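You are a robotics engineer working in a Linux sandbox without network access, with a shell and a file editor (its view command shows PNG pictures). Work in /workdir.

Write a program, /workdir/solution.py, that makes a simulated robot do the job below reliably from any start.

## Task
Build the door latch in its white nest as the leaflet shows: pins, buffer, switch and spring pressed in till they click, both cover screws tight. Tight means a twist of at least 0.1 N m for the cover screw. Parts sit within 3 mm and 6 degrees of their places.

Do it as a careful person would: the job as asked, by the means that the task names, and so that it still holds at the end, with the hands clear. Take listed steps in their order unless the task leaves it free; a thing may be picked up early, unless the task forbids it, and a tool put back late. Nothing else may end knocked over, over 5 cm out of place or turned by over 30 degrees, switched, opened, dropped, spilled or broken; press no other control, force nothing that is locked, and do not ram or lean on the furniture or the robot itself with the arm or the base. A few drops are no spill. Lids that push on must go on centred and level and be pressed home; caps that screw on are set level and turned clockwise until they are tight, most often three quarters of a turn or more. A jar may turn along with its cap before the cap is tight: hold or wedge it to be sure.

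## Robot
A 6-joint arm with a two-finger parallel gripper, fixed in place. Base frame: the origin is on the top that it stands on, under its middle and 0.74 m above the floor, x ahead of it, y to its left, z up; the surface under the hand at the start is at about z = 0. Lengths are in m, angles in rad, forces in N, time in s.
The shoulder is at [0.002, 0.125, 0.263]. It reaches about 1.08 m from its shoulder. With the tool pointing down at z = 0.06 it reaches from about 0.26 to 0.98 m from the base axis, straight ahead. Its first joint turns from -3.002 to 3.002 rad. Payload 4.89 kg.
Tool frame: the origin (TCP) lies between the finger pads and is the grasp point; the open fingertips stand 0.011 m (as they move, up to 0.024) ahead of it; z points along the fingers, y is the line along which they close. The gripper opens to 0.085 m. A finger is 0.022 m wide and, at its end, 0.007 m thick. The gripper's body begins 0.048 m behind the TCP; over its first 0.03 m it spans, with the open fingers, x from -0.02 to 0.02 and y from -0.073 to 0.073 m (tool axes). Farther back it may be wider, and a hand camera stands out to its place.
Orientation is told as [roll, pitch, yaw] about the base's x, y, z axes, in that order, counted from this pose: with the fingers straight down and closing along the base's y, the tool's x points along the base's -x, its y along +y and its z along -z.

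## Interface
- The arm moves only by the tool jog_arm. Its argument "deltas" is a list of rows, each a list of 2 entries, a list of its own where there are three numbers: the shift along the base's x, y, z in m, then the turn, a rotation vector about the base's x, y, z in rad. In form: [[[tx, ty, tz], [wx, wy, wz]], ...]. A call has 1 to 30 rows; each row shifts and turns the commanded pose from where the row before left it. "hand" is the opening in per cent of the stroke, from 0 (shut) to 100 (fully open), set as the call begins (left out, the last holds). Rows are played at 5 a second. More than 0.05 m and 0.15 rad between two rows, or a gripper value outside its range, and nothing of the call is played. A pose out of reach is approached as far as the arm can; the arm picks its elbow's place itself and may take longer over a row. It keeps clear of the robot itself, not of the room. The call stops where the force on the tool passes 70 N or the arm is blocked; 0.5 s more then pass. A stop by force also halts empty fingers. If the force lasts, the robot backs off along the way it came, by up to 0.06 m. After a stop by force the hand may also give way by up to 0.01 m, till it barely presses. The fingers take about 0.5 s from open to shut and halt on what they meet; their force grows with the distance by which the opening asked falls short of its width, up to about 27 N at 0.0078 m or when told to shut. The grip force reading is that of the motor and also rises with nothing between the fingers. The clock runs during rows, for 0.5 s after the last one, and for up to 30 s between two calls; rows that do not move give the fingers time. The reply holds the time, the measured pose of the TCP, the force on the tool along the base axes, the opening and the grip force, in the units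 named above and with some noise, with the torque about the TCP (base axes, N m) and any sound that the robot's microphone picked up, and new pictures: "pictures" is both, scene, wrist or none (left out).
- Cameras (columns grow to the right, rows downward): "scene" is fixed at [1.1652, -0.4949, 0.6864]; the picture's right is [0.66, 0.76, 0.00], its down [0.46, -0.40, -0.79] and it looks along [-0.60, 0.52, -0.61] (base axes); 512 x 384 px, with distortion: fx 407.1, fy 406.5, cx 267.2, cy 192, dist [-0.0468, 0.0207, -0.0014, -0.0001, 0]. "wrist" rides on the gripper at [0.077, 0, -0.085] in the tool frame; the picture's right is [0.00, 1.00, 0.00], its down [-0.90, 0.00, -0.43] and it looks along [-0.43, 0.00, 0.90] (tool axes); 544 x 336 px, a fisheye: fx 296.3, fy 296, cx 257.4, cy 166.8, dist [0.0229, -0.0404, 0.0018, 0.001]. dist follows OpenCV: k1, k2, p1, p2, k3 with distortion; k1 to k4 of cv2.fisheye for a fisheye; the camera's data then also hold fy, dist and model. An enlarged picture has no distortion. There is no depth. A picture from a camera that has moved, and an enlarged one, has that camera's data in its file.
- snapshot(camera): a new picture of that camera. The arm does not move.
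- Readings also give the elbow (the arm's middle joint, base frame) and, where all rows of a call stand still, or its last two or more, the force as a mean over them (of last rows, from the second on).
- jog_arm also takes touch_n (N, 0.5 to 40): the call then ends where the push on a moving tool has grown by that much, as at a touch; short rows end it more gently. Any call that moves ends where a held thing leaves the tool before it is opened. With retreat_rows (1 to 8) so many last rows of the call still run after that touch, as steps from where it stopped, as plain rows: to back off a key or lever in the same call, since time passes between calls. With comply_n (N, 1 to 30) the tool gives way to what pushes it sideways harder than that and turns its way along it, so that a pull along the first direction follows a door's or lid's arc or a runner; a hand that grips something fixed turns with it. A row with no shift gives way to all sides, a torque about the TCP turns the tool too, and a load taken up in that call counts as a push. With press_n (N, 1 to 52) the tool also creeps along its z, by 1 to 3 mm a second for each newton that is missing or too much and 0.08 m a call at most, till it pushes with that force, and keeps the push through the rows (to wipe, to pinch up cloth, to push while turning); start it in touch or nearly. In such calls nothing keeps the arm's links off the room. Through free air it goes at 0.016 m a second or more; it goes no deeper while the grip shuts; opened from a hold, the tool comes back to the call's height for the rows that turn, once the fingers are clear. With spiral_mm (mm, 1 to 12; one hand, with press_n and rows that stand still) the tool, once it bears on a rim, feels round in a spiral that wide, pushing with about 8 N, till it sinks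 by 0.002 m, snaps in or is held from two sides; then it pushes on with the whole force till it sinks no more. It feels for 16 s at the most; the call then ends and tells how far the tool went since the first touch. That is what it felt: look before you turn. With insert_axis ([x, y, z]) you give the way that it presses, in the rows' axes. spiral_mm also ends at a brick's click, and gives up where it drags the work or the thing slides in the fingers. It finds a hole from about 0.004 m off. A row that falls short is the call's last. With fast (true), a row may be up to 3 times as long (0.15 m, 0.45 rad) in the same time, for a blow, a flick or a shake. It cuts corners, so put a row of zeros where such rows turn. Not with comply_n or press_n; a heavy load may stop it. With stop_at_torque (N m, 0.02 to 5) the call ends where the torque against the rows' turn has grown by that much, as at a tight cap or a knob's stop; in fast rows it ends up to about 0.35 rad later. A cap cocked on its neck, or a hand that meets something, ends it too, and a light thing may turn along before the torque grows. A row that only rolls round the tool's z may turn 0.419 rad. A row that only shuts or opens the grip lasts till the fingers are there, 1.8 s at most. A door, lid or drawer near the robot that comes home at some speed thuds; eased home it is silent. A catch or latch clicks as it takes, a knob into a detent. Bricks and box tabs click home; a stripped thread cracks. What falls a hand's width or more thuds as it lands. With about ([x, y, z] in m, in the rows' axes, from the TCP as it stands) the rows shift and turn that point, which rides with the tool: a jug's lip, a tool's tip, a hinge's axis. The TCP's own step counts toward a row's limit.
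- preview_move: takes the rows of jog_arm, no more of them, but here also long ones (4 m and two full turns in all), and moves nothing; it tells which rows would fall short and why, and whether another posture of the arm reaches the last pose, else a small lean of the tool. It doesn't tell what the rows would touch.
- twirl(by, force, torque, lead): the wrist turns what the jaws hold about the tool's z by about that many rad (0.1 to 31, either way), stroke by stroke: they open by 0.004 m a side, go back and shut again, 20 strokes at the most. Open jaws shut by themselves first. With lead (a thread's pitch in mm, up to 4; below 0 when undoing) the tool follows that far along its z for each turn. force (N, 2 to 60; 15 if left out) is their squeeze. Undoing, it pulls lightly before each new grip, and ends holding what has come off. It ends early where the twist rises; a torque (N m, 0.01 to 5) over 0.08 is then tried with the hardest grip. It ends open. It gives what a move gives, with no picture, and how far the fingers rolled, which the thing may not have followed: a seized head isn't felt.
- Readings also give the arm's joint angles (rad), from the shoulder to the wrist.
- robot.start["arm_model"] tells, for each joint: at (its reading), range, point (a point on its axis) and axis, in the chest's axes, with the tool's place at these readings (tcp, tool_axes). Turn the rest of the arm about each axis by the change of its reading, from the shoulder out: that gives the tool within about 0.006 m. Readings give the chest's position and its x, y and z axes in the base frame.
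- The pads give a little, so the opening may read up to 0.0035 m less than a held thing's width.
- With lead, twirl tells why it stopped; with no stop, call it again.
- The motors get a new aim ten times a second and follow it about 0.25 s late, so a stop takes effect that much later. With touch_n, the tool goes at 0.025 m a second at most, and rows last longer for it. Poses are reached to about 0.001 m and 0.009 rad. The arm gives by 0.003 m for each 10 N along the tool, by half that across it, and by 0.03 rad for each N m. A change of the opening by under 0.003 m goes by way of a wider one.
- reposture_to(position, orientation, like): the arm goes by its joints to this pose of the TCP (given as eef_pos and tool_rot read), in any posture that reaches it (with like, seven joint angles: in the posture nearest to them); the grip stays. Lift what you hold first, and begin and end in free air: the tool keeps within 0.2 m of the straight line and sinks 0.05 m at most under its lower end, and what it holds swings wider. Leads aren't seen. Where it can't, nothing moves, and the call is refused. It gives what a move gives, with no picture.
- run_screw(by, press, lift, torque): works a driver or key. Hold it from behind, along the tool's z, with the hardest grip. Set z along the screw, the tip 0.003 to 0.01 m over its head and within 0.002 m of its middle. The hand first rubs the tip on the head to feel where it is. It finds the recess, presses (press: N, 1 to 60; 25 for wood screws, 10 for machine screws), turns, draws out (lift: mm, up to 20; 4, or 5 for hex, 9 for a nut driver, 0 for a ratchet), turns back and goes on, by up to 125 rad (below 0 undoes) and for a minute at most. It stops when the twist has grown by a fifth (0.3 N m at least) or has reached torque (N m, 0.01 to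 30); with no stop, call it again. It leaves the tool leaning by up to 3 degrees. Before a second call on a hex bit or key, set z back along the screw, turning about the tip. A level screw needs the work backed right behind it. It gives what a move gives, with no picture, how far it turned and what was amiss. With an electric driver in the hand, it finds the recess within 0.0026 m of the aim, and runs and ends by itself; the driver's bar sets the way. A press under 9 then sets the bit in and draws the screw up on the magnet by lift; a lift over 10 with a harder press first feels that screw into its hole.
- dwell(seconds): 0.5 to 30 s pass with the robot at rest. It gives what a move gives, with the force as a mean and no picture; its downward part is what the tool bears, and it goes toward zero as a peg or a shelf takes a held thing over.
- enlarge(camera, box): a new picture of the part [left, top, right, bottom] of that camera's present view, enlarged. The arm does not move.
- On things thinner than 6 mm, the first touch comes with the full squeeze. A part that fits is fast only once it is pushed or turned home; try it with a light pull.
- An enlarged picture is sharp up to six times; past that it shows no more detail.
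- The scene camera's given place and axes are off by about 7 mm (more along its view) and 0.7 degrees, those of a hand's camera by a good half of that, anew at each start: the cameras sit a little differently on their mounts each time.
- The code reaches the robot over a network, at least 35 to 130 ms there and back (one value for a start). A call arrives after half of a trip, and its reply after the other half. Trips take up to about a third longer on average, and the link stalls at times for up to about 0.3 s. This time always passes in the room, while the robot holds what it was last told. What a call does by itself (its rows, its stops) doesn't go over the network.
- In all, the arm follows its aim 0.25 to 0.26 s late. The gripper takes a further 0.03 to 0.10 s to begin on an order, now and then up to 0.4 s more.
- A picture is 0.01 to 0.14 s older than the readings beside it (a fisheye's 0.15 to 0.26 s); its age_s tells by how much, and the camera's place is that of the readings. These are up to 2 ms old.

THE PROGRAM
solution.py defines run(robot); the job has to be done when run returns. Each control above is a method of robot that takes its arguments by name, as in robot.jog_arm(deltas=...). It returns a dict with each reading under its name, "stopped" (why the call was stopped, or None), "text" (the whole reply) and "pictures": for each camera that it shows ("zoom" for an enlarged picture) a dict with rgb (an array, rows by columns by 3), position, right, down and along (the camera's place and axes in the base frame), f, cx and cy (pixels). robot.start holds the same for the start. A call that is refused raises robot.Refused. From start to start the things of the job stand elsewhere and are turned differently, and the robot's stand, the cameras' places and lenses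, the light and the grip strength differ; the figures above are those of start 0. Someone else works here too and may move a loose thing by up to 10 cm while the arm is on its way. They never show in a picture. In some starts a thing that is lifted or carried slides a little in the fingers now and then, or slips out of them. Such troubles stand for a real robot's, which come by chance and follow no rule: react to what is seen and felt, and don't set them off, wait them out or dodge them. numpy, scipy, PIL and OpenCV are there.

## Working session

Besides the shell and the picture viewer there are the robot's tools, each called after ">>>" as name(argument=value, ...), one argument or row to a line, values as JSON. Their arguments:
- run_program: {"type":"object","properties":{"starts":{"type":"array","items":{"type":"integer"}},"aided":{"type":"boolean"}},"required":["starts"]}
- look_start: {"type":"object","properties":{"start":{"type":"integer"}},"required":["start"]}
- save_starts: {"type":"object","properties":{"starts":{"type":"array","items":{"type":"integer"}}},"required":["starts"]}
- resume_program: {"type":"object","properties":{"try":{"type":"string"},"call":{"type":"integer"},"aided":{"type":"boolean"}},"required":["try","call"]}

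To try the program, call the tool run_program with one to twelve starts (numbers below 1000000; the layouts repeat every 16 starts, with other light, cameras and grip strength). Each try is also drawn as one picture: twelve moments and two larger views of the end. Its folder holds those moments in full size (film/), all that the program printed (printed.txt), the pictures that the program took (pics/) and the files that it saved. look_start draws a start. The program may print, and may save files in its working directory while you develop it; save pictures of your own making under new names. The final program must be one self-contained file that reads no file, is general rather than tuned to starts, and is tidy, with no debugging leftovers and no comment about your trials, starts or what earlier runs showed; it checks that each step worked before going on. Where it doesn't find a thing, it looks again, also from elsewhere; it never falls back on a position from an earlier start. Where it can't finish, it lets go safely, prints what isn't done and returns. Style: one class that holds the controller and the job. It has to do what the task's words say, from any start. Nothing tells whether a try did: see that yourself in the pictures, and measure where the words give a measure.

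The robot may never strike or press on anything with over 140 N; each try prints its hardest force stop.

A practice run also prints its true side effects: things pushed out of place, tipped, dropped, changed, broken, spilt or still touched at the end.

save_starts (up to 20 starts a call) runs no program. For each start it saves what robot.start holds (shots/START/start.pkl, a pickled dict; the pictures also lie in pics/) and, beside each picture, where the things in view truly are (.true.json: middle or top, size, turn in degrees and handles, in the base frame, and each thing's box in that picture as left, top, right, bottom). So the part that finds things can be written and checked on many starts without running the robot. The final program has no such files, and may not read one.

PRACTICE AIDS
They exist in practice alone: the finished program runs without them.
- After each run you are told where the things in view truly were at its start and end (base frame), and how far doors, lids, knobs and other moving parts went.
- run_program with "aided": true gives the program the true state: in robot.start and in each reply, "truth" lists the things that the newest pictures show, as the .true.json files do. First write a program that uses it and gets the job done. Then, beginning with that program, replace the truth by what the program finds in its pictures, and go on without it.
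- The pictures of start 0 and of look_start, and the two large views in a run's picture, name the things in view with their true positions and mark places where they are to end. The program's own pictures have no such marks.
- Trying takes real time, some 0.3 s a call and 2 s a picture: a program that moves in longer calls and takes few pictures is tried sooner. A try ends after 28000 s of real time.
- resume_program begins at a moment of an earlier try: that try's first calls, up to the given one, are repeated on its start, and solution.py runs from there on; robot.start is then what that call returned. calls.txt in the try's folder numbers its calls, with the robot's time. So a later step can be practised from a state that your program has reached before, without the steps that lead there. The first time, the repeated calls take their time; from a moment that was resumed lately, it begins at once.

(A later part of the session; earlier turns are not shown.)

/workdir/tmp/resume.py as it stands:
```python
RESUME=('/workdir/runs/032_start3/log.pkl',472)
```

```bash
cd /workdir; ls; wc -l src/*.py; cat mk.sh; cat build.py
```

```text
__pycache__
build.py
mk.sh
pics
runs
shots
solution.py
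src
start0
tmp
   972 src/ctrl.py
    59 src/dev.py
   255 src/geom.py
   190 src/parts.py
   294 src/vision.py
     9 src/x_a.py
    23 src/x_b.py
    40 src/x_c.py
    16 src/x_d.py
    25 src/x_e.py
    17 src/x_f.py
    30 src/x_g.py
    23 src/x_h.py
    34 src/x_survey.py
  1987 total
#!/bin/bash
# mk.sh experiment [run mark]
echo "RESUME=('/workdir/runs/$2/log.pkl',${3:-0})" > tmp/resume.py
python3 build.py src/geom.py src/vision.py src/parts.py src/ctrl.py src/dev.py tmp/resume.py src/$1.py && python3 -m pyflakes solution.py 2>/dev/null | head; python3 -m py_compile solution.py
import sys,re
out=[]
for f in sys.argv[1:]:
    s=open(f).read()
    s=re.sub(r'^from (geom|vision|parts|ctrl|dev) import \*\n','',s,flags=re.M)
    out.append(s.strip('\n'))
open('solution.py','w').write('\n\n\n'.join(out)+'\n')
```

```bash
cd /workdir; cat src/ctrl.py
```

```text
from parts import *

STILL = [[0, 0, 0], [0, 0, 0]]
ON_TABLE = (3, 3, 0.05, 1e-4, 1e-4, 0.1)
WHOLE_TABLE = [(x * side, 125 * side - 15) for side in (1, -1) for x in (-330, -110, 110, 330)]
TIGHT = 0.22
MARGINS = {"leaflet": 9, "tool": 8, "block": 3, "stand": 5, "tray": 1.5, "nest": 0.8}


class Unfinished(Exception):
    """A step that could not be done."""


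class LatchBuilder:
    """Drives the arm and builds the latch."""

    def __init__(self, robot):
        self.robot = robot
        self.shapes = kit_shapes()
        self.rests = {kind: resting_poses(self.shapes[kind]) for kind in GRIPS}
        self.clicked, self.lost_at = False, None
        self.note(robot.start)
        self.measure_arm(robot.start)
        self.hand_picture = make_view(robot.start["pictures"]["wrist"])
        self.given_mount = inv(self.tool) @ self.hand_picture.cam
        self.mount = self.given_mount.copy()
        self.opening = STROKE
        self.grey = None
        self.fixed = {"stand": self.thing("stand", np.eye(4))}
        self.loose, self.built, self.held = [], [], None

    def thing(self, kind, where, agreement=1.0):
        return Bag(kind=kind, shape=self.shapes[kind], where=where, agreement=agreement, sure=False)

    # ----- readings and kinematics -----

    def note(self, reply):
        """Takes the readings of a reply over."""
        self.reply = reply
        self.tool = pose(np.array(reply["eef_pos"]) * 1000)
        self.tool[:3, :3] = Rotation.from_euler("xyz", reply["tool_rot"]).as_matrix() @ FINGERS_DOWN[:3, :3]
        self.force = np.array(reply["ft_force"], float)
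        self.width = reply["width"] * 1000
        self.clicked |= any(sound in reply.get("heard", "") for sound in ("snap", "click"))
        return reply

    def measure_arm(self, start):
        """The lengths of the arm's links, from its model."""
        model = start["arm_model"]
        points = np.array(model["point"]) * 1000 + np.array(start["chest position"]) * 1000
        tcp = (np.array(model["tcp"]) + start["chest position"]) * 1000
        side, out, down = np.array(model["axis"][1]), -np.array(model["axis"][5]), np.array(model["axis"][6])

        def across(v):
            return np.linalg.norm(v - (v @ side) * side)

        self.arm = Bag(foot=points[0], offset=(points[6] - points[0]) @ side, upper=across(points[3] - points[1]),
                       fore=across(points[4] - points[3]), wrist=(points[6] - points[4]) @ out,
                       hand=(tcp - points[4]) @ down)

    def posture(self, tool):
        """The arm, elbow up, with its tool at this pose; None where it does not reach."""
        arm = self.arm
        wrist = tool[:3, 3] - arm.hand * tool[:3, 2]
        radius = np.linalg.norm((wrist - arm.foot)[:2])
        if radius < arm.offset + 20:
            return None
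        swing = heading(wrist - arm.foot) - np.arcsin(arm.offset / radius)
        out, side = np.array([np.cos(swing), np.sin(swing), 0]), np.array([-np.sin(swing), np.cos(swing), 0])
        link = unit(np.cross(tool[:3, 2], side))
        knuckle = wrist - arm.wrist * link
        r, h = (knuckle - arm.foot) @ out, knuckle[2] - arm.foot[2]
        span = np.hypot(r, h)
        if not (r > 0 and 165 < span < arm.upper + arm.fore - 8):
            return None
        rise = np.arctan2(h, r) + np.arccos((arm.upper ** 2 + span ** 2 - arm.fore ** 2) / (2 * arm.upper * span))
        elbow = arm.foot + arm.upper * (np.cos(rise) * out + np.sin(rise) * UP)
        if np.linalg.norm(elbow[:2] - POLE) < 130:
            return None
        roll = np.arctan2(np.cross(-link, tool[:3, 0]) @ tool[:3, 2], -link @ tool[:3, 0])
        shift = arm.offset * side
        links = ((wrist, knuckle), (knuckle, knuckle - shift), (knuckle - shift, elbow), (elbow + shift, arm.foot + shift))
        return Bag(roll=roll, span=span, links=links, skew=abs(tool[:3, 2] @ side))

    # ----- keeping clear -----

    def obstacles(self, without=None, near=None):
        """Points (x, y, z, margin) on all known things: all of them, and those of the tall things."""
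        clouds = []
        for thing in [*self.fixed.values(), *self.built, *self.loose]:
            if thing is not without:
                cloud = apply(thing.where, thing.shape.cloud)
                clouds.append(np.column_stack([cloud, np.full(len(cloud), MARGINS.get(thing.kind, 0.0))]))
        points = np.vstack(clouds)
        away = np.zeros(len(points)) if near is None else np.linalg.norm(points[:, :2] - near[:2], axis=1)
        rough = points[(points[:, 2] > 60) | (np.arange(len(points)) % 7 == 0)]
        return Bag(fine=points[away < 60] if near is not None else rough, rough=rough[rough[:, 2] > 8],
                   tall=points[(points[:, 2] > 60) & (points[:, 3] > MARGINS["stand"])])

    def clearance(self, tool, boxes, obstacles, least=-99.0):
        """How far the hand and arm stay from the table and the obstacles; it stops looking below `least`."""
        arm = self.posture(tool)
        if arm is None or abs(arm.roll) > 2.95 or arm.skew > 0.9:
            return -99.0
        up = tool[2, :3]
        gap = min(tool[2, 3] + np.minimum(up * low, up * high)[[0, 2]].sum() - abs(up[1]) * high[1] + 1 - 2 * margin
                  for low, high, margin in boxes)
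        for points, group in ((obstacles.fine, boxes[:2]), (obstacles.rough, boxes[2:])):
            if gap < least:
                return gap
            local = points.copy()
            local[:, :3] = (points[:, :3] - tool[:3, 3]) @ tool[:3, :3]
            local[:, 1] = np.abs(local[:, 1])
            local = local[(local[:, 1] < 100) & (np.abs(local[:, 0]) < 130)]
            gap = min([gap] + [box_gap(local, low, high) - margin for low, high, margin in group])
        if gap < least:
            return gap
        return min([gap] + [min(line_gap(obstacles.tall, a, b), a[2], b[2]) - 58 for a, b in arm.links])

    def hazard(self, tool, boxes, obstacles):
        """What speaks against a pose of the tool; infinite where it is out of reach or touches something."""
        gap = self.clearance(tool, boxes, obstacles, 0.4)
        if gap < 0.4:
            return np.inf
        arm = self.posture(tool)
        return (4 * np.exp(-gap / 1.2) + 3 * angle_between(tool[:3, 2], -UP) + 0.1 * abs(arm.roll)
                + 2 * max(abs(arm.roll) - 2.5, 0) + max(arm.span - 785, 185 - arm.span, 0) / 20)

    # ----- moving -----

    def jog(self, goals, settle=0, **options):
        """Plays a list of tool poses, each within one row's limits of the one before; False if it was stopped."""
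        rows, last = [], self.tool
        for goal in goals:
            rows.append([((goal[:3, 3] - last[:3, 3]) / 1000).tolist(), rotvec(goal @ inv(last)).tolist()])
            last = goal
        rows += [STILL] * settle
        for first in range(0, len(rows), 30):
            self.note(self.robot.jog_arm(deltas=rows[first:first + 30], hand=self.opening / STROKE * 100, **options))
            if self.reply["stopped"] or "out of reach" in self.reply["text"]:
                return False
        return True

    @staticmethod
    def line(start, goal, step=48.0):
        """Poses along the straight way from start to goal."""
        shift, turn = goal[:3, 3] - start[:3, 3], rotvec(goal @ inv(start))
        count = int(np.ceil(max(np.linalg.norm(shift) / step, np.linalg.norm(turn) / 0.145, 1)))
        return [shifted(turned(start, turn * k / count, start[:3, 3]), shift * k / count) for k in range(1, count + 1)]

    def arc(self, start, goal):
        """Poses from start to goal that swing round the robot's foot and keep the wrist within its range."""
        foot = self.arm.foot * (1, 1, 0)
        ends = []
        for tool in (start, goal):
            state = self.posture(tool)
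            roll = state.roll if state else self.reply["joint angles"][-1]
            azimuth = heading(tool[:3, 3] - foot)
            local = flat(0, 0, 0, -azimuth) @ shifted(tool, -foot) @ flat(0, 0, 0, -roll)
            ends.append((azimuth, roll, local))
        (a0, r0, l0), (a1, r1, l1) = ends
        shift, turn = l1[:3, 3] - l0[:3, 3], rotvec(l1 @ inv(l0))
        for count in itertools.count(max(1, int(abs(r1 - r0 - a1 + a0) / 0.2))):
            goals = [shifted(flat(0, 0, 0, a0 + (a1 - a0) * s) @ shifted(turned(l0, turn * s, l0[:3, 3]), shift * s)
                             @ flat(0, 0, 0, r0 + (r1 - r0) * s), foot) for s in np.linspace(0, 1, count + 1)]
            if all(len(self.line(a, b)) == 1 for a, b in zip(goals, goals[1:])):
                return goals[1:]

    def raised(self, tool, height):
        """The pose lifted to at least this height, and drawn into the arm's reach."""
        tool = shifted(tool, (0, 0, max(height - tool[2, 3], 0)))
        outward = (tool[:3, 3] - self.arm.foot) * (1, 1, 0)
        step = unit(outward) * (10 if np.linalg.norm(outward) < 450 else -10)
        for _ in range(25):
            if self.posture(tool):
                break
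            tool = shifted(tool, step)
        return tool

    def boxes(self):
        """The boxes round the hand as it is, and round what it holds."""
        if not self.held:
            return hand_boxes(min(self.opening, self.width), max(self.opening, self.width))
        corners = apply(self.held.where, self.held.shape.hull)
        corners[:, 1] = np.abs(corners[:, 1])
        return hand_boxes(self.width, self.width) + [(corners.min(0) * (1, 0, 1), corners.max(0), 0)]

    def route(self, goal):
        """The lowest way to a pose that keeps clear of everything; None if there is none."""
        obstacles, boxes = self.obstacles(), self.boxes()
        wanted = min(14, *(self.clearance(end, boxes, obstacles) - 1 for end in (self.tool, goal)))
        for height in (0, 100, 150, 220, 290, 360):
            first, last = self.raised(self.tool, height), self.raised(goal, height)
            path = self.line(self.tool, first) + [first] + self.arc(first, last) + [last] + self.line(last, goal)
            if all(self.clearance(between, boxes, obstacles, wanted) >= wanted
                   for a, b in zip([self.tool] + path, path) for between in self.line(a, b, 20)):
                return path
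        return None

    def travel(self, goal):
        """Goes to a pose through free air; False if it does not get there."""
        path = self.route(goal)
        return bool(path) and self.jog(path, settle=2)

    def move(self, goal, tolerance=0.7):
        """Goes straight to a pose and corrects what is left over, on each of the base's axes."""
        for _ in range(9):
            if np.all(np.abs(goal - self.tool)[:3, 3] < tolerance) and np.linalg.norm(rotvec(goal @ inv(self.tool))) < 0.02:
                break
            if not self.jog(self.line(self.tool, goal, 25), settle=2):
                return False
        return True

    def feel(self, goal, force, step=2.5):
        """Goes gently towards a pose till it meets a force; True if it met none."""
        return self.jog(self.line(self.tool, goal, step), 2, touch_n=force)

    def press(self, force, rows=5, **options):
        self.jog([], rows, press_n=force, insert_axis=[0, 0, -1], **options)

    def rise(self, height=40):
        self.jog(self.line(self.tool, self.raised(shifted(self.tool, height * UP), 0), 12), settle=2)

    def set_opening(self, opening):
        self.opening = float(np.clip(opening, 0, STROKE))
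        self.jog([], settle=3)

    # ----- looking -----

    def look(self, points, margin=8.0):
        """An enlarged picture of the hand camera that holds these points."""
        self.hand_picture.cam = self.tool @ self.mount
        uv = project(self.hand_picture, np.array(points))
        pad = margin * pixels_per_mm(self.hand_picture, np.mean(points, 0))
        h, w = self.hand_picture.rgb.shape[:2]
        half = np.clip(np.ptp(uv, axis=0).max() / 2 + pad, 40, h / 2 - 1)
        centre = np.clip((uv.min(0) + uv.max(0)) / 2, half, (w - 1 - half, h - 1 - half))
        box = np.round(np.r_[centre - half, centre + half]).astype(int).tolist()
        view = make_view(self.robot.enlarge(camera="wrist", box=box)["pictures"]["zoom"])
        view.tool = view.cam @ inv(self.given_mount)
        view.tool[:3, 3] = self.tool[:3, 3]
        view.cam = view.tool @ self.mount
        view.tone = None if self.grey is None else tones(view, self.grey)
        opening = self.held.width if self.held else self.width
        view.screens = [(self.shapes["finger"], view.tool @ flat(0, 0, 0, side) @ flat(0, opening / 2, tip_reach(opening))
                         @ LEAFLET_UP) for side in (0, np.pi)]
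        return view

    def aim(self, target, distance, azimuth, tilt, rise=0.1, aside=0.0):
        """The tool's pose from which the camera sees a point `tilt` off the vertical, `rise` above its middle."""
        along = self.mount[:3, 2]
        squint = np.arctan2(-along[0], along[2]) - rise
        tool = flat(0, 0, 0, azimuth) @ pose(turn=(0, squint - tilt, 0)) @ FINGERS_DOWN
        ray = np.array([np.cos(azimuth) * np.sin(tilt), np.sin(azimuth) * np.sin(tilt), -np.cos(tilt)])
        return shifted(tool, np.asarray(target) - distance * ray - apply(tool, self.mount[:3, 3]) + aside * tool[:3, 1])

    def go_to_see(self, target, distance, tilts=(0.35, 0.1, 0.6, 0.85), azimuth=None, avoid=(), **aiming):
        """Brings the camera to where it has a free view of a point, from another side than the views to avoid."""
        obstacles, boxes = self.obstacles(), self.boxes()
        outward = heading(target - self.arm.foot)
        options = []
        for rank, tilt in enumerate(tilts):
            for side in outward + np.radians(np.arange(-180, 180, 20)):
                tool = self.aim(target, distance, side, tilt, **aiming)
                eye = apply(tool, self.mount[:3, 3])
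                if self.clearance(tool, boxes, obstacles, 15) < 15:
                    continue
                arm = self.posture(tool)
                cost = rank + max(arm.span - 770, 260 - arm.span, 0) / 30 + 0.3 * abs(arm.roll)
                cost += 0 if azimuth is None else 2 * abs(wrap(side - azimuth))
                cost += 5 * sum(max(0.55 - angle_between(eye - target, view.cam[:3, 3] - target), 0) * 4 for view in avoid)
                cost += 10 * (line_gap(obstacles.rough, eye, target + 45 * unit(eye - target)) < 10)
                options.append((cost, tool))
        return any(self.travel(tool) for _, tool in sorted(options, key=lambda option: option[0])[:6])

    # ----- finding the fixed things -----

    def maps(self, views, hue):
        return [(view, likeness(tones(view, table_colour([view]) if view.tool is None else self.grey), hue))
                for view in views]

    def find_nest(self):
        """Finds the nest in the scene camera's picture, and then from above."""
        scene = make_view(self.robot.start["pictures"]["scene"])
        for _ in range(3):
            rough = locate(self.maps([scene], None), patch(70, 47, NEST_TOP), rim(98, 75, NEST_TOP), self.arm.foot,
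< truncated lines 287-686 >
            plan = self.plan(part, targets, holds(part.kind))
            if plan:
                if self.pick(part, plan):
                    self.set_down(plan.target)
                return
        raise Unfinished(f"the {part.kind} cannot be gripped where it lies")

    # ----- building -----

    def lower(self, step, target):
        """Carries the held part over its place and feels it down; True if its guide has taken it."""
        for _ in range(3):
            if not (self.travel(self.carrying(target, step.entry + 16)) and self.still_held()):
                return False
            if self.look_at_hold() > 2.5 + self.held.shape.radius / 40:
                return False
            self.move(self.carrying(target, step.entry + 3), (0.5, 0.5, 1.2))
            self.feel(self.carrying(target, -1.5), 3.5)
            if self.still_held() and not self.clicked and self.height_over(target) > step.taken:
                self.press(7, 3, spiral_mm=3)
            if not self.still_held():
                return False
            if self.clicked or self.height_over(target) < step.taken:
                return True
            self.rise(step.entry + 16 - self.height_over(target))
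        return False

    def free_turn(self, target):
        """The held thing's poses over the longest clockwise turn about the target's axis that the hand is free to make."""
        obstacles = self.obstacles(near=target[:3, 3])
        boxes = hand_boxes(self.held.width, self.held.width + self.held.spare)
        spins = [target @ spin for spin in spun(np.eye(4), 24)][::-1]
        free = [self.clearance(self.carrying(spin, 0), boxes, obstacles) > 0.4 for spin in spins]
        runs = [list(itertools.takewhile(lambda k: free[k % 24], range(first, first + 19))) for first in range(24)]
        return [spins[k % 24] for k in max(runs, key=len)]

    def start_thread(self, turn):
        """Turns the held screw into its thread, and tries it with a light pull; True if it has caught."""
        goals, start = [], self.tool
        for before, after in zip(turn, turn[1:]):
            goals += self.line(*(shifted(self.carrying(spin, 0), (start - self.carrying(turn[0], 0))[:3, 3])
                                 for spin in (before, after)))
        self.jog(goals, 2, press_n=3, insert_axis=[0, 0, -1])
        return self.still_held() and not self.feel(shifted(self.tool, 4 * UP), 6, 0.8) and self.still_held()

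    def press_home(self, part, step):
        """Presses on a part with the fingertips; gives how far it stands above its place."""
        self.opening = step.straddle
        boxes = hand_boxes(step.straddle, step.straddle)
        top = apply(part.where, step.top) + tip_reach(step.straddle) * UP
        obstacles = self.obstacles(part, top)
        tool = max((shifted(spin, top) for spin in spun(FINGERS_DOWN, 24)),
                   key=lambda tool: min(self.clearance(tool, boxes, obstacles), 3) - np.linalg.norm(rotvec(tool @ inv(self.tool))) / 9)
        if not self.travel(shifted(tool, 32 * UP)):
            return np.inf
        self.move(shifted(tool, 14 * UP))
        self.feel(shifted(tool, -3 * UP), 4)
        self.press(15 if step.clicks else 6, 6)
        excess = self.tool[2, 3] - tool[2, 3]
        self.rise()
        return excess

    def inspect(self, part):
        """Looks at a part that has been set in, and notes how it is turned; True if it is seen there."""
        others = [(thing.shape, thing.where) for thing in self.built if thing is not part]
        views = [self.look(apply(part.where, part.shape.hull), 8)]
        for _ in range(2):
            fits = [fit(part.shape, part.where @ flat(0, 0, 0, turn), views, (0.5, 0.5, 0.05, 1e-3, 1e-3, 0.1), others=others)
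                    for turn in ((0,) if part.shape.round else (0, 0.12, -0.12))]
            found = max(fits, key=lambda item: item.agreement)
            off = inv(part.where) @ found.where
            if found.agreement > 0.5 and np.linalg.norm(off[:3, 3]) < 2:
                part.where = part.where @ flat(0, 0, 0, 0 if part.shape.round else heading(off[:3, 0]))
                return True
            if self.go_to_see(apply(part.where, part.shape.middle), 175 + part.shape.radius, (0.1, 0.35), avoid=views):
                views = [self.look(apply(part.where, part.shape.hull), 8)]
        return False

    def set_in(self, step, target):
        """Sets the held part into its place and makes sure that it sits; True if it does."""
        self.clicked = False
        turn = self.free_turn(target) if step.kind == "screw" else []
        target = turn[0] if turn else target
        if not (self.lower(step, target) and (len(turn) < 7 or self.start_thread(turn))):
            if self.still_held():
                self.rise()
                self.set_down(self.held.origin)
            return False
        if step.clicks and step.kind != "switch" and not self.clicked:
            self.press(10)
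        if not self.still_held():
            return False
        home = self.clicked if step.clicks else self.height_over(target) < 1
        part = self.thing(step.kind, shifted(target, -len(turn) / 24 * UP))
        self.release()
        self.built.append(part)
        for _ in range(2):
            home = home or abs(self.press_home(part, step)) < (0.7 if step.clicks else 1.2) or self.clicked
        seen = self.inspect(part)
        askew = abs(heading((inv(target) @ part.where)[:3, 0])) > np.radians(4)
        if self.clicked and step.clicks or home and seen and not askew:
            return True
        self.built.pop()
        self.lose(step.kind, part.where)
        return False

    def install(self, step):
        """Does one step of the leaflet, and begins it again wherever the part gets away."""
        seat = self.fixed["nest"].where @ flat(0, 0, NEST_TOP) @ step.seat
        if step.kind == "lever":
            seat[:3, :3] = self.built[-1].where[:3, :3]
        options = switch_holds() if step.kind == "switch" else [hold for hold in holds(step.kind) if hold.tool[2, 2] < 0]
        self.lost_at = None
        for attempt in range(10):
            part = self.find(step.kind, self.lost_at)
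            self.lost_at = apply(part.where, part.shape.middle)
            plan = self.plan(part, [seat @ spin for spin in spun(np.eye(4), 24 if part.shape.round else 1)], options)
            if plan is None:
                self.restage(part)
            elif self.pick(part, plan) and self.set_in(step, plan.target):
                return
            elif attempt % 3 == 2 and len(options) > 4:
                options = [hold for hold in options if np.linalg.norm(rotvec(inv(hold.tool) @ plan.hold.tool)) > 0.1]
        raise Unfinished(f"the {step.kind} would not go in")

    # ----- the screwdriver -----

    def find_block(self):
        """Finds the screwdriver's block from close by; gives its pose."""
        for _ in range(3):
            stand, views = self.fixed.get("block") or self.fixed.get("tool"), []
            for _ in range(2 if stand else 0):
                if self.go_to_see(apply(stand.where, (0, 0, 60)), 380, (0.6, 0.4, 0.8), avoid=views):
                    views.append(self.look(apply(stand.where, self.shapes["block"].hull), 15))
            if views:
                found = fit(self.shapes["block"], stand.where, views, (4, 4, 1e-3, 1e-5, 1e-5, 0.05), (8, 6, 4, 3, 2, 1.5, 1, 1),
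                            others=[(self.shapes["driver"], stand.where @ flat(0, 0, TIP_IN_BLOCK))] * (not self.held))
                if found.agreement > 0.55:
                    stand.where = found.where
                    return found.where
            self.find_furniture(self.overview(WHOLE_TABLE) + [make_view(self.robot.snapshot(camera="scene")["pictures"]["scene"])])
        raise Unfinished("the screwdriver's block was not found")

    def take_driver(self):
        """Draws the screwdriver out of its block."""
        for _ in range(3):
            rest = self.find_block() @ flat(0, 0, TIP_IN_BLOCK)
            obstacles = self.obstacles(self.fixed["tool"], rest[:3, 3])
            cost, hold = min(((hold.cost + sum(self.hazard(shifted(rest, height * UP) @ hold.tool, hand_boxes(42, 66), obstacles)
                                               for height in (0, 72)), hold) for hold in driver_holds()), key=lambda item: item[0])
            if cost == np.inf:
                break
            self.opening = hold.width + 22
            grasp = rest @ hold.tool
            if self.travel(shifted(grasp, 70 * UP)) and self.close_on("driver", grasp, hold):
                self.held.spare = 20
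                self.fixed["block"] = self.thing("block", self.fixed.pop("tool").where)
                self.jog(self.line(self.tool, shifted(self.tool, 70 * UP), 9), 2)
                self.rise(15)
                if self.still_held():
                    return
                self.fixed["tool"] = self.thing("tool", self.fixed.pop("block").where)
            self.rise(70)
        raise Unfinished("the screwdriver could not be taken")

    def return_driver(self):
        """Stands the screwdriver in its block again."""
        rest = self.held.origin
        for attempt in range(4):
            if attempt:
                self.rise(30)
                rest = self.find_block() @ flat(0, 0, TIP_IN_BLOCK)
            if not (self.travel(self.raised(self.carrying(rest, BLOCK_TOP + 15), 0)) and self.still_held()):
                continue
            self.look_at_hold()
            self.move(self.carrying(rest, BLOCK_TOP))
            self.feel(self.carrying(rest, -4), 5, 5)
            if self.still_held() and self.height_over(rest) > 20:
                self.press(7, 3, spiral_mm=6)
                self.feel(self.carrying(rest, -4), 5, 5)
            if self.still_held() and self.height_over(rest) < 20:
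                self.release()
                self.rise(30)
                self.fixed["tool"] = self.thing("tool", self.fixed.pop("block").where)
                return
        raise Unfinished("the screwdriver would not go back into its block")

    def gauge_tip(self, spot):
        """Finds where the bit's tip is, by a touch on a flat place and a look."""
        if not (self.travel(self.carrying(spot, 30)) and self.still_held()):
            raise Unfinished("the screwdriver could not be brought to the latch")
        self.look_at_hold()
        self.move(self.carrying(spot, 12))
        self.feel(self.carrying(spot, -8), 3)
        self.press(5, 3)
        self.held.where = inv(self.tool) @ shifted(self.tool @ self.held.where, -self.height_over(spot) * UP)
        self.rise(24)
        self.look_at_hold(gauged=True)

    def twist(self):
        """The torque, in N m, with which the screw holds against the bit."""
        lever = ((self.tool @ self.held.where) - self.tool)[:3, 3] / 1000
        return self.reply["torque"][2] - np.cross(lever, self.force + self.weight * UP)[2]

    def stroke(self, turn):
        """Turns the screw that the bit bears on through these poses; True once it is tight."""
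        tip, angle = (self.tool @ self.held.where)[:3, 3], np.radians(15)
        start = self.tool
        goals = [shifted(turned(start, -k * angle * UP, tip), -k / 24 * UP) for k in range(1, len(turn))]
        if self.jog(goals, 1, fast=True, stop_at_torque=0.1):
            return False
        while self.still_held() and wrap(heading((inv(turn[-1]) @ self.tool @ self.held.where)[:3, 0]) - np.pi + 0.3) > 0.5 - np.pi:
            self.jog([turned(self.tool, -0.145 * UP, (self.tool @ self.held.where)[:3, 3])], 3, press_n=12, insert_axis=[0, 0, -1])
            if self.twist() > TIGHT:
                return True
        return False

    def drive(self, screw):
        """Runs a screw down with the bit, stroke by stroke of the wrist, till it is tight."""
        latch = self.fixed["nest"].where @ flat(0, 0, NEST_TOP)
        head = flat(*screw.where[:2, 3], latch[2, 3] + HEAD_TOP)
        inward = 16 * unit((latch - head)[:3, 3] @ latch[:3, 0] * latch[:3, 0])
        level = apply(screw.where, (0, 0, 16))[2] - head[2, 3] - RECESS
        for _ in range(3):
            turn = self.free_turn(head)
            if len(turn) < 5:
                break
            self.gauge_tip(shifted(turn[0], inward + (COVER_TOP - HEAD_TOP) * UP))
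            for _ in range(300 // len(turn)):
                self.move(self.carrying(turn[0], level + 4), 1.1)
                self.press(8, 3)
                if self.still_held() and self.height_over(head) > level + 1.6:
                    self.press(8, 3, spiral_mm=3)
                if not (self.still_held() and -RECESS - 1.2 < self.height_over(head) < level + 1.6):
                    break
                tight = self.stroke(turn)
                if not self.still_held():
                    break
                level = min(level, self.height_over(head))
                if tight:
                    self.rise(30)
                    if level > 1.3 - RECESS:
                        raise Unfinished("a screw jams before its head is down")
                    screw.where = shifted(head, -16 * UP)
                    return
                left = round(wrap(heading((inv(turn[0]) @ self.tool @ self.held.where)[:3, 0]) + 2.4) * -24 / 2 / np.pi + 9.17)
                back = [self.carrying(spin, level + 8) for spin in turn[int(np.clip(left, 0, len(turn) - 1))::-1]]
                self.jog([shifted(self.tool, 8 * UP)] * 2 + back, 1, fast=True)
            if not self.still_held():
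                raise Unfinished("the screwdriver slipped out of the hand")
            self.rise(30)
        raise Unfinished("a screw could not be tightened")

    def tighten_screws(self):
        self.take_driver()
        self.weight = -self.force[2]
        for screw in self.built[-2:]:
            self.drive(screw)
        self.return_driver()

    # ----- the job -----

    def finish(self):
        """Puts away whatever is in the hand and draws the arm clear."""
        if self.still_held():
            self.rise()
            if self.held.kind == "driver":
                self.return_driver()
            else:
                self.set_down(self.held.origin)
        self.rise(60)

    def build(self):
        jobs = [("finding the parts", self.survey),
                *[(f"setting in the {step.kind}", functools.partial(self.install, step)) for step in STEPS],
                ("tightening the screws", self.tighten_screws), ("clearing away", self.finish)]
        while jobs:
            try:
                jobs[0][1]()
            except (Unfinished, self.robot.Refused) as trouble:
                print(f"Stopped, as {trouble}. Not done: {', '.join(name for name, _ in jobs)}.")
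                with contextlib.suppress(Unfinished, self.robot.Refused):
                    self.finish()
                return
            jobs.pop(0)
        print("The latch is built and both screws are tight.")
```

```bash
cd /workdir; sed -n 285,500p src/ctrl.py
```

```text
        for _ in range(3):
            rough = locate(self.maps([scene], None), patch(70, 47, NEST_TOP), rim(98, 75, NEST_TOP), self.arm.foot,
                           1100, 8, np.radians(np.arange(0, 180, 7.5)))[1][:3, 3]
            self.jog(self.line(self.tool, self.raised(self.tool, 340)))
            if self.go_to_see(rough, 440, (0.05, 0.25, 0.45), rise=0.2):
                view = self.look([rough], 130)
                found = [fit(self.shapes["nest"], where, [view], (3, 3, 8, 1e-4, 1e-4, 0.1), (4, 3, 2, 1.5, 1))
                         for _, where in match(self.shapes["nest"], spun(np.eye(4), 120), [view], rough, 70, 1.5)[:6]]
                best = max(found, key=lambda item: item.agreement)
                if best.agreement > 0.5:
                    self.fixed["nest"] = self.thing("nest", shifted(best.where, (0, 0, -best.where[2, 3])))
                    return scene, view
            scene = make_view(self.robot.snapshot(camera="scene")["pictures"]["scene"])
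        raise Unfinished("the nest was not found")

    def overview(self, spots):
        """Pictures from high above of these places in the nest's frame."""
        views = []
        for spot in spots:
            centre = apply(self.fixed["nest"].where, (*spot, 0))
            if self.go_to_see(centre, 450, (0.05, 0.2, 0.35, 0.5), rise=0.2):
                views.append(self.look([centre], 160))
        return views

    def find_furniture(self, views):
        """Finds the leaflet, the tray and the screwdriver in its block, all of which the arm must spare."""
        nest, close = self.fixed["nest"].where, [view for view in views if view.tool is not None]

        def sheet(half, foot):
            return np.array([(x, z * 135 / 265 - 96.5, z) for z in range(40, 250, 40) for x in (-half, half)]
                            + [(x, foot * 135 / 265 - 96.5, max(foot, 0)) for x in np.linspace(-half, half, 14)])

        found = {}
        paper = [(view, cv2.morphologyEx(white, cv2.MORPH_CLOSE, np.ones((int(view.f[0] / 15),) * 2, np.uint8)))
                 for view, white in self.maps(views, None)]
        score, where = locate(paper, sheet(203, 8), sheet(222, -24), nest[:3, 3], 600, 5, np.radians(np.arange(0, 360, 2)))
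        found["leaflet"] = score, [where @ LEAFLET_UP]
        score, where = locate(self.maps(close, HUES["tray"]), patch(78, 38, TRAY_TOP), rim(92, 52, TRAY_TOP),
                              nest[:3, 3], 500, 4, np.radians(np.arange(0, 180, 5)))
        found["tray"] = score, [where, where @ flat(0, 0, 0, np.pi)]
        score, where = locate(self.maps(views, HUES["tool"]), np.vstack([patch(15, 15, z) for z in (130, 170, 210)]),
                              rim(34, 34, 170), nest[:3, 3], 600, 5, [0])
        where = locate(self.maps(close, HUES["block"]), rim(46, 29, 69), rim(62, 44, 70), where[:3, 3], 25, 2.5,
                       np.radians(np.arange(0, 180, 4)))[1]
        found["tool"] = score, [where]
        for kind, (score, poses) in found.items():
            if score > 0.2:
                fits = [fit(self.shapes[kind], where, close, (9, 9, 1e-3, 1e-5, 1e-5, 0.06), (12, 8, 6, 4, 3, 2, 1.5))
                        for where in poses]
                self.fixed[kind] = self.thing(kind, max(fits, key=lambda item: item.agreement).where)

    def calibrate(self, views):
        """Looks at the nest from several sides and works out its pose and how the camera really sits."""
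        nest = self.fixed["nest"]
        centre = apply(nest.where, (0, 0, NEST_TOP))
        outward, close = heading(centre - self.arm.foot), []
        for azimuth, aside, tilt in ((-1.5, 0, 0.35), (0, 95, 0.3), (0, -95, 0.3), (1.5, 0, 0.55)):
            if self.go_to_see(centre, 230, (tilt, 0.15), outward + azimuth, aside=aside):
                close.append(self.look(apply(nest.where, rim(78, 55, NEST_TOP)), 6))
        best, dice = None, np.random.default_rng(0)
        for attempt in range(24):
            guess = self.given_mount @ pose(dice.normal(0, 5, 3) * (attempt > 1))
            found = fit_with_camera(nest.shape, nest.where @ flat(0, 0, 0, np.pi * attempt), views + close, guess,
                                    self.given_mount, (30, 30, 0.2, 1e-5, 1e-5, 0.3))
            best = max(best or found, found, key=lambda item: item.agreement)
            if attempt > 2 and attempt % 2 and best.agreement > 0.8:
                break
        if len(close) < 3 or best.agreement < 0.6:
            raise Unfinished("the nest was not seen well enough")
        nest.where, self.mount = best.where, best.mount
        for view in views + close:
            self.remount(view)

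    def remount(self, view):
        view.cam = view.tool @ self.mount

    # ----- finding the parts -----

    def mask(self, view, things):
        """Takes the pixels of these things, and of the fingers, out of a picture's free part."""
        taken = [silhouette(view, shape, where, 3) for shape, where in view.screens]
        for thing in things:
            if thing.kind in ("nest", "tray") or thing.kind == "frame" and any(thing is t for t in self.built):
                taken.append(drawn_edges(view, thing.shape, thing.where, 3.5))
            else:
                taken.append(silhouette(view, thing.shape, thing.where, 3 + MARGINS.get(thing.kind, 0)))
        view.free = 1 - np.any(taken, 0).astype(np.float32)

    def floors(self, centre):
        """The heights of the surfaces that a thing near this point may lie on."""
        points = np.array([centre + (x, y, 0) for x in (-5, 5) for y in (-5, 5)])
        levels = np.zeros(len(points))
        for thing in [*self.fixed.values(), *self.built]:
            if thing.kind not in ("leaflet", "stand"):
                levels = np.maximum(levels, thing.where[2, 3] + top_of(thing.shape, apply(inv(thing.where), points)))
        return sorted(set(levels.round(1)))

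    def colour_share(self, kind, views, where):
        """How well the colour at a pose suits a kind of part."""
        shares = []
        for view in views:
            tone = view.tone[silhouette(view, self.shapes[kind], where, 0)][None]
            if tone.size:
                if kind in HUES:
                    shares.append(min(3 * likeness(tone, HUES[kind]).mean(), 1))
                else:
                    grey = np.interp(np.linalg.norm(tone[..., 1:], axis=2), (0.12, 0.22), (1, 0))
                    shade = {"buffer": (1, 0), "claw": (1, 0.7), "pin": (0.6, 1), "screw": (0.6, 1)}.get(kind, (1, 1))
                    shares.append((grey * np.interp(tone[..., 0], (-0.7, -0.4), shade)).mean())
        return np.mean(shares) if shares else 0.0

    def best_fit(self, kind, poses, views, slack=ON_TABLE):
        """The best of the fits that begin at these poses, as a thing."""
        others = [(thing.shape, thing.where) for thing in self.fixed.values() if thing.kind in ("nest", "tray")]
        fits = [fit(self.shapes[kind], where, views, slack, (2, 1.5, 1, 0.7, 0.5), others=others) for where in poses]
        for item in fits:
            item.evidence += 5 * (item.where[2, 2] > 0.95)
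        best = max(fits, key=lambda item: item.evidence)
        thing = self.thing(kind, best.where, best.agreement * min(1, 0.3 + self.colour_share(kind, views, best.where)))
        thing.evidence = best.evidence
        thing.sure = thing.agreement > 0.55 and any(np.linalg.norm((view.cam - best.where)[:3, 3]) < 300 for view in views)
        return thing

    def recognise(self, kind, views, centre):
        """The likeliest pose of a small part near a point."""
        shape, poses = self.shapes[kind], []
        step = float(np.clip(1.6 / pixels_per_mm(views[0], centre), 0.4, 0.8))
        for floor in self.floors(centre):
            for rank, rest in enumerate(self.rests[kind]):
                count = 1 if shape.round and abs(rest[2, 2]) > 0.99 else 24
                found = match(shape, spun(shifted(rest, (0, 0, floor)), count), views, centre, shape.radius * 0.8, step)
                poses += [(score * (1 if rank else 1.2), where) for score, where in found[:2]]
        poses = [where for _, where in sorted(poses, key=lambda item: -item[0])[:6]]
        poses += [where for where in self.sockets(kind) if np.linalg.norm(where[:2, 3] - centre[:2]) < 10]
        return self.best_fit(kind, poses, views)

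    def sockets(self, kind):
        """The poses in which a round part can stand in a hole of the tray."""
        if "tray" not in self.fixed or kind not in SHANKS:
            return []
        radius, length = SHANKS[kind]
        holes = [(x, y, TRAY_TOP) for x, y, bore in TRAY_HOLES if bore > radius]
        holes += [(*p, BUSH_TOP) for p in BUSHES if kind == "screw"]
        return [self.fixed["tray"].where @ flat(x, y, top - length) for x, y, top in holes]

    def covering(self, views, point, margin):
        """The views that show a point, and all within `margin` mm of it."""
        return [view for view in views
                if in_picture(view, project(view, point), margin * pixels_per_mm(view, point))
                and sample(view.open, project(view, point)[None, None])[0, 0] > 0.5]

    def update(self, views, large):
        """Brings the list of loose parts up to date with these pictures; `large` are the large kinds to look for."""
        for view in views:
            view.tone = tones(view, self.grey)
            self.mask(view, [thing for thing in self.fixed.values() if thing.kind not in ("nest", "tray")])
            view.open = view.free
        spots, kept = [], []
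        for thing in self.loose:
            middle = apply(thing.where, thing.shape.middle)
            seeing = self.covering(views, middle, 0.6 * thing.shape.radius)
            if not seeing:
                kept.append(thing)
            elif thing.kind in SMALL:
                spots.append((0.059, middle))
            else:
                kept += [t for t in [self.best_fit(thing.kind, [thing.where], seeing)] if t.agreement > 0.5]
        self.loose = kept
        for kind in large:
            if not any(thing.kind == kind for thing in self.loose):
                self.spot_large(kind, views)
        for view in views:
            self.mask(view, [*self.fixed.values(), *self.built, *self.loose])
            spots += [(strength, on_plane(view, pixel, 12)) for strength, pixel in busy_spots(view)]
        spots += [(0.05, where[:3, 3]) for where in self.sockets("screw")]
        self.spot_small(sorted(spots, key=lambda spot: -spot[0]), views)

    def spot_large(self, kind, views):
        """Looks for a large part all over the pictures."""
        shape, found = self.shapes[kind], []
        for view in views:
            self.mask(view, [*self.fixed.values(), *self.built, *self.loose])
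            centre = on_plane(view, np.array(view.rgb.shape[1::-1]) / 2, 0)
            span = 0.6 * len(view.rgb) / pixels_per_mm(view, centre)
            found += match(shape, spun(np.eye(4), int(shape.radius * 1.4)), [view], centre, span, 1.8, FACES[kind])[:1]
        fits = [self.best_fit(kind, [where], seeing) for _, where in sorted(found, key=lambda item: -item[0])[:4]
                for seeing in [self.covering(views, apply(where, shape.middle), 0)] if seeing]
        self.loose += sorted((thing for thing in fits if thing.agreement > 0.45), key=lambda thing: -thing.agreement)[:1]

    def spot_small(self, spots, views):
        """Tries the small kinds of part at each of these (strength, place); a strong spot is kept in any case."""
        tried = []
        for strength, centre in spots:
            seeing = self.covering(views, centre, 5)
            if not seeing or len(tried) > 30 or any(np.linalg.norm((centre - other)[:2]) < 5 for other in tried):
                continue
            if any(line_gap(np.c_[apply(thing.where, thing.shape.cloud), np.zeros(len(thing.shape.cloud))],
                            centre * (1, 1, 0), centre + 30 * UP) < 4 for thing in self.loose):
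                continue
            tried.append(centre)
            kinds = [kind for kind in SMALL if self.colour_share(kind, seeing, flat(*centre[:2])) > 0.3]
            found = [thing for thing in (self.recognise(kind, seeing, centre) for kind in kinds)
                     if thing.agreement > (0.3 if strength > 0.06 else 0.6)]
            if found:
                thing = max(found, key=lambda item: item.evidence + 30 * (item.kind in HUES))
                if all(self.apart(thing, other) for other in self.loose + self.built):
                    self.loose.append(thing)

    @staticmethod
    def apart(thing, other):
        """Whether two things take up different room."""
        points = (thing.shape.cloud + thing.shape.centre) / 2
        return inside(other.shape, apply(inv(other.where) @ thing.where, points)).mean() < 0.1

    def survey(self):
        """Finds the nest, the furniture and the parts."""
```

```bash
cd /workdir; sed -n 500,692p src/ctrl.py
```

```text
        """Finds the nest, the furniture and the parts."""
        scene, top = self.find_nest()
        views = [top] + self.overview(WHOLE_TABLE)
        self.grey = table_colour(views)
        self.find_furniture(views + [scene])
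        self.calibrate([top])
        for view in views:
            self.remount(view)
        self.find_furniture(views + [scene])
        self.update(views, FACES)

    def search(self, kind, near, effort):
        """Looks for a part that is not where it was: first round that place, then over ever more of the table."""
        if effort == 0 and near is not None:
            x, y = apply(inv(self.fixed["nest"].where), near)[:2]
            spots = [(x, y)]
        else:
            xs, ys = ((-330, -110, 110, 330), (110, -140)) if effort < 2 else ((-440, -220, 0, 220, 440), (190, -30, -250))
            spots = [(x * (-1) ** row, y) for row, y in enumerate(ys) for x in xs]
        self.update(self.overview(spots), [kind] if kind in FACES else [])

    def find(self, kind, near=None):
        """A loose part of this kind, seen from close by."""
        effort = 0
        for _ in range(14):
            options = [thing for thing in self.loose if thing.kind == kind
                       or {kind, thing.kind} == {"pin", "screw"} and not thing.sure]
            if not options:
                if effort == 3:
                    break
                self.search(kind, near, effort)
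                effort += 1
                continue
            guess = max(options, key=lambda thing: thing.agreement + thing.sure + 0.3 * (thing.kind == kind))
            centre, radius, views = apply(guess.where, guess.shape.middle), guess.shape.radius, []
            for _ in range(2 if kind in SMALL else 1):
                if self.go_to_see(centre, 175 + radius, avoid=views):
                    views.append(self.look([centre], radius + 20))
            self.loose = [thing for thing in self.loose if views or thing is not guess]
            self.update(views, [kind] if kind in FACES else [])
            here = [thing for thing in self.loose if np.linalg.norm(apply(thing.where, thing.shape.middle) - centre) < 15]
            for thing in here:
                if thing.kind == kind and thing.sure:
                    return thing
            self.loose = [thing for thing in self.loose if thing.sure or not any(thing is other for other in here)]
            near = centre if guess.kind == kind and guess.agreement > 0.55 else near
        raise Unfinished(f"no {kind} was found")

    # ----- taking and carrying -----

    def plan(self, part, targets, options):
        """The best of these holds with which the part can be picked up and set down at one of the target poses."""
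        spins = spun(np.eye(4), 24 if part.shape.round else 1)
        own = np.column_stack([part.shape.cloud, np.zeros(len(part.shape.cloud))])
        best = Bag(cost=np.inf)
        rooms = {}

        def hazard(tool, boxes):
            key = tuple((apply(tool, (0, 0, 15))[:2] / 25).round())
            if key not in rooms:
                rooms[key] = self.obstacles(part, np.array(key) * 25)
            return self.hazard(tool, boxes, rooms[key])

        for hold in options:
            if hold.cost > best.cost - 1:
                break
            tools = [tool for tool in (part.where @ spin @ hold.tool for spin in spins)
                     if tool[2, 2] < -0.3 and abs(tool[2, 1]) < 0.3]
            if not tools:
                continue
            local = np.column_stack([apply(inv(hold.tool), own[:, :3]), own[:, 3]])
            local[:, 1] = np.abs(local[:, 1])
            if not hold.short and any(box_gap(local, low, high) < 0.6
                                      for low, high, _ in hand_boxes(hold.width + 2, hold.width + 6)):
                continue
            cost, spare, pick = min(((hazard(tool, hand_boxes(hold.width, hold.width + spare)) + (spare < 9) * 0.6, spare, tool)
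                                     for tool in tools for spare in (9, 5)), key=lambda item: item[0])
            if hold.cost + cost < best.cost:
                boxes = hand_boxes(hold.width, hold.width + hold.spare)
                more, target = min(((hazard(shifted(target, hold.short * UP) @ hold.tool, boxes), target) for target in targets),
                                   key=lambda item: item[0])
                if hold.cost + cost + more < best.cost:
                    best = Bag(cost=hold.cost + cost + more, hold=hold, pick=pick, opening=hold.width + spare, target=target)
        return best if best.cost < np.inf else None

    def pick(self, part, plan):
        """Takes a last look at the part, grips it and lifts it; True if it is in the hand."""
        self.opening = plan.opening
        if not self.travel(self.raised(shifted(plan.pick, 42 * UP), 0)):
            return False
        seen = self.best_fit(part.kind, [part.where], [self.look(apply(part.where, part.shape.hull))], (1, 1, *ON_TABLE[2:]))
        if seen.agreement < 0.45:
            return False
        grasp = seen.where @ inv(part.where) @ plan.pick
        if part.shape.round and abs(part.where[2, 2]) > 0.99:
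            grasp = shifted(plan.pick, (seen.where - part.where)[:3, 3])
        if not (self.move(shifted(grasp, 28 * UP), 1.0) and self.close_on(part.kind, grasp, plan.hold)):
            self.rise()
            return False
        self.loose = [thing for thing in self.loose if thing is not part]
        self.rise(36)
        return self.still_held()

    def close_on(self, kind, grasp, hold):
        """Lowers the open fingers round a thing and shuts them; True if they hold something of the right width."""
        opening = self.opening
        if not (self.feel(grasp, 4, 5) and self.move(grasp, (0.7, 0.7, 0.4))):
            return False
        if hold.width > 5:
            self.set_opening(hold.width - 1.5)
        self.set_opening(0)
        if abs(self.width - hold.width) > 2.5:
            self.set_opening(opening)
            return False
        miss = (inv(self.tool) @ grasp)[:3, 3] * (1, 0, 1)
        self.held = Bag(kind=kind, shape=self.shapes[kind], where=shifted(inv(hold.tool), miss), width=hold.width,
                        spare=hold.spare, reading=self.width, origin=grasp @ inv(hold.tool))
        return True

    def still_held(self):
        """Whether the fingers still hold their thing; a part that has slipped out is looked for where it fell."""
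        if self.held and self.width < self.held.reading - 1.5:
            self.lose(self.held.kind, self.tool @ self.held.where)
            self.held = None
        return self.held is not None

    def lose(self, kind, where):
        """Notes that a part must lie somewhere near or under this pose."""
        self.lost_at = where[:3, 3]
        if kind in GRIPS:
            self.loose.append(self.thing(kind, flat(*self.lost_at[:2], self.floors(self.lost_at)[-1], heading(where[:3, 0])), 3))

    def look_at_hold(self, gauged=False):
        """Finds how the thing sits in the fingers; gives how far it has slid."""
        held = self.held
        view = self.look(apply(self.tool @ held.where, held.shape.points), 10)
        fits = []
        pads = (0, 0, tip_reach(held.width) - 5)
        tilts = np.arange(-2, 3) * min(0.14, 5 / held.shape.radius)
        for tilt, slide in [(0, 0), *itertools.product(tilts, (0,) if gauged else (-3, 0, 2, 4, 6, 9))]:
            guess = shifted(turned(held.where, (0, tilt, 0), pads), slide * -self.tool[2, :3])
            fits.append(fit(held.shape, view.tool @ guess, [view], (1, 0.3, 0.15 if gauged or not fits else 1, 0.015, 0.04, 0.015),
                            (1.5, 1, 0.7, 0.5, 0.5), view.tool))
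        found = max(fits, key=lambda item: item.agreement + 0.1 * (item is fits[0]))
        if found.agreement < 0.4:
            return 0.0
        before, held.where = held.where, inv(view.tool) @ found.where
        return np.linalg.norm(apply(held.where, held.shape.hull) - apply(before, held.shape.hull), axis=1).max()

    def carrying(self, target, height):
        """The tool's pose that holds the thing this high over its target."""
        return shifted(target, height * UP) @ inv(self.held.where)

    def height_over(self, target):
        return (self.tool @ self.held.where)[2, 3] - target[2, 3]

    def release(self):
        """Lets go and draws the hand up."""
        self.set_opening(self.held.width + self.held.spare)
        self.held = None
        self.rise()

    def set_down(self, target):
        """Sets the held part down at a pose on the table, or else on whatever is under it."""
        self.travel(self.carrying(target, 20))
        if self.still_held():
            self.feel(shifted(self.tool, -(self.height_over(target) + 4) * UP), 3)
        if self.still_held():
            self.lost_at = (self.tool @ self.held.where)[:3, 3]
            self.loose.append(self.thing(self.held.kind, self.tool @ self.held.where, 3))
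            self.release()

    def free_spot(self, part):
        """A place on the table with room all round and in easy reach."""
        spots = plan_grid(self.fixed["nest"].where @ flat(0, -30), 270, 150, 30).reshape(-1, 3)
        taken = np.vstack([apply(thing.where, thing.shape.cloud[::5]) for thing in [*self.fixed.values(), *self.loose]
                           if thing is not part])
        room = cKDTree(taken[:, :2]).query(spots[:, :2])[0]
        return spots[np.argmax(np.minimum(room, 130) - np.abs(np.linalg.norm(spots, axis=1) - 550) / 6)]

    def restage(self, part):
        """Moves a part that cannot go to its place as it lies into the open, and sets it as upright as can be."""
        spot = self.free_spot(part)
        rests, flips = self.rests[part.kind], spun(np.eye(4), 2 if part.shape.round else 1)
        for rest in rests[1:] if part.shape.round else rests:
            targets = [shifted(where, (spot - apply(where, part.shape.middle)) * (1, 1, 0)) @ flip
                       for where in spun(rest, 12) for flip in flips]
            plan = self.plan(part, targets, holds(part.kind))
            if plan:
                if self.pick(part, plan):
                    self.set_down(plan.target)
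                return
        raise Unfinished(f"the {part.kind} cannot be gripped where it lies")
```

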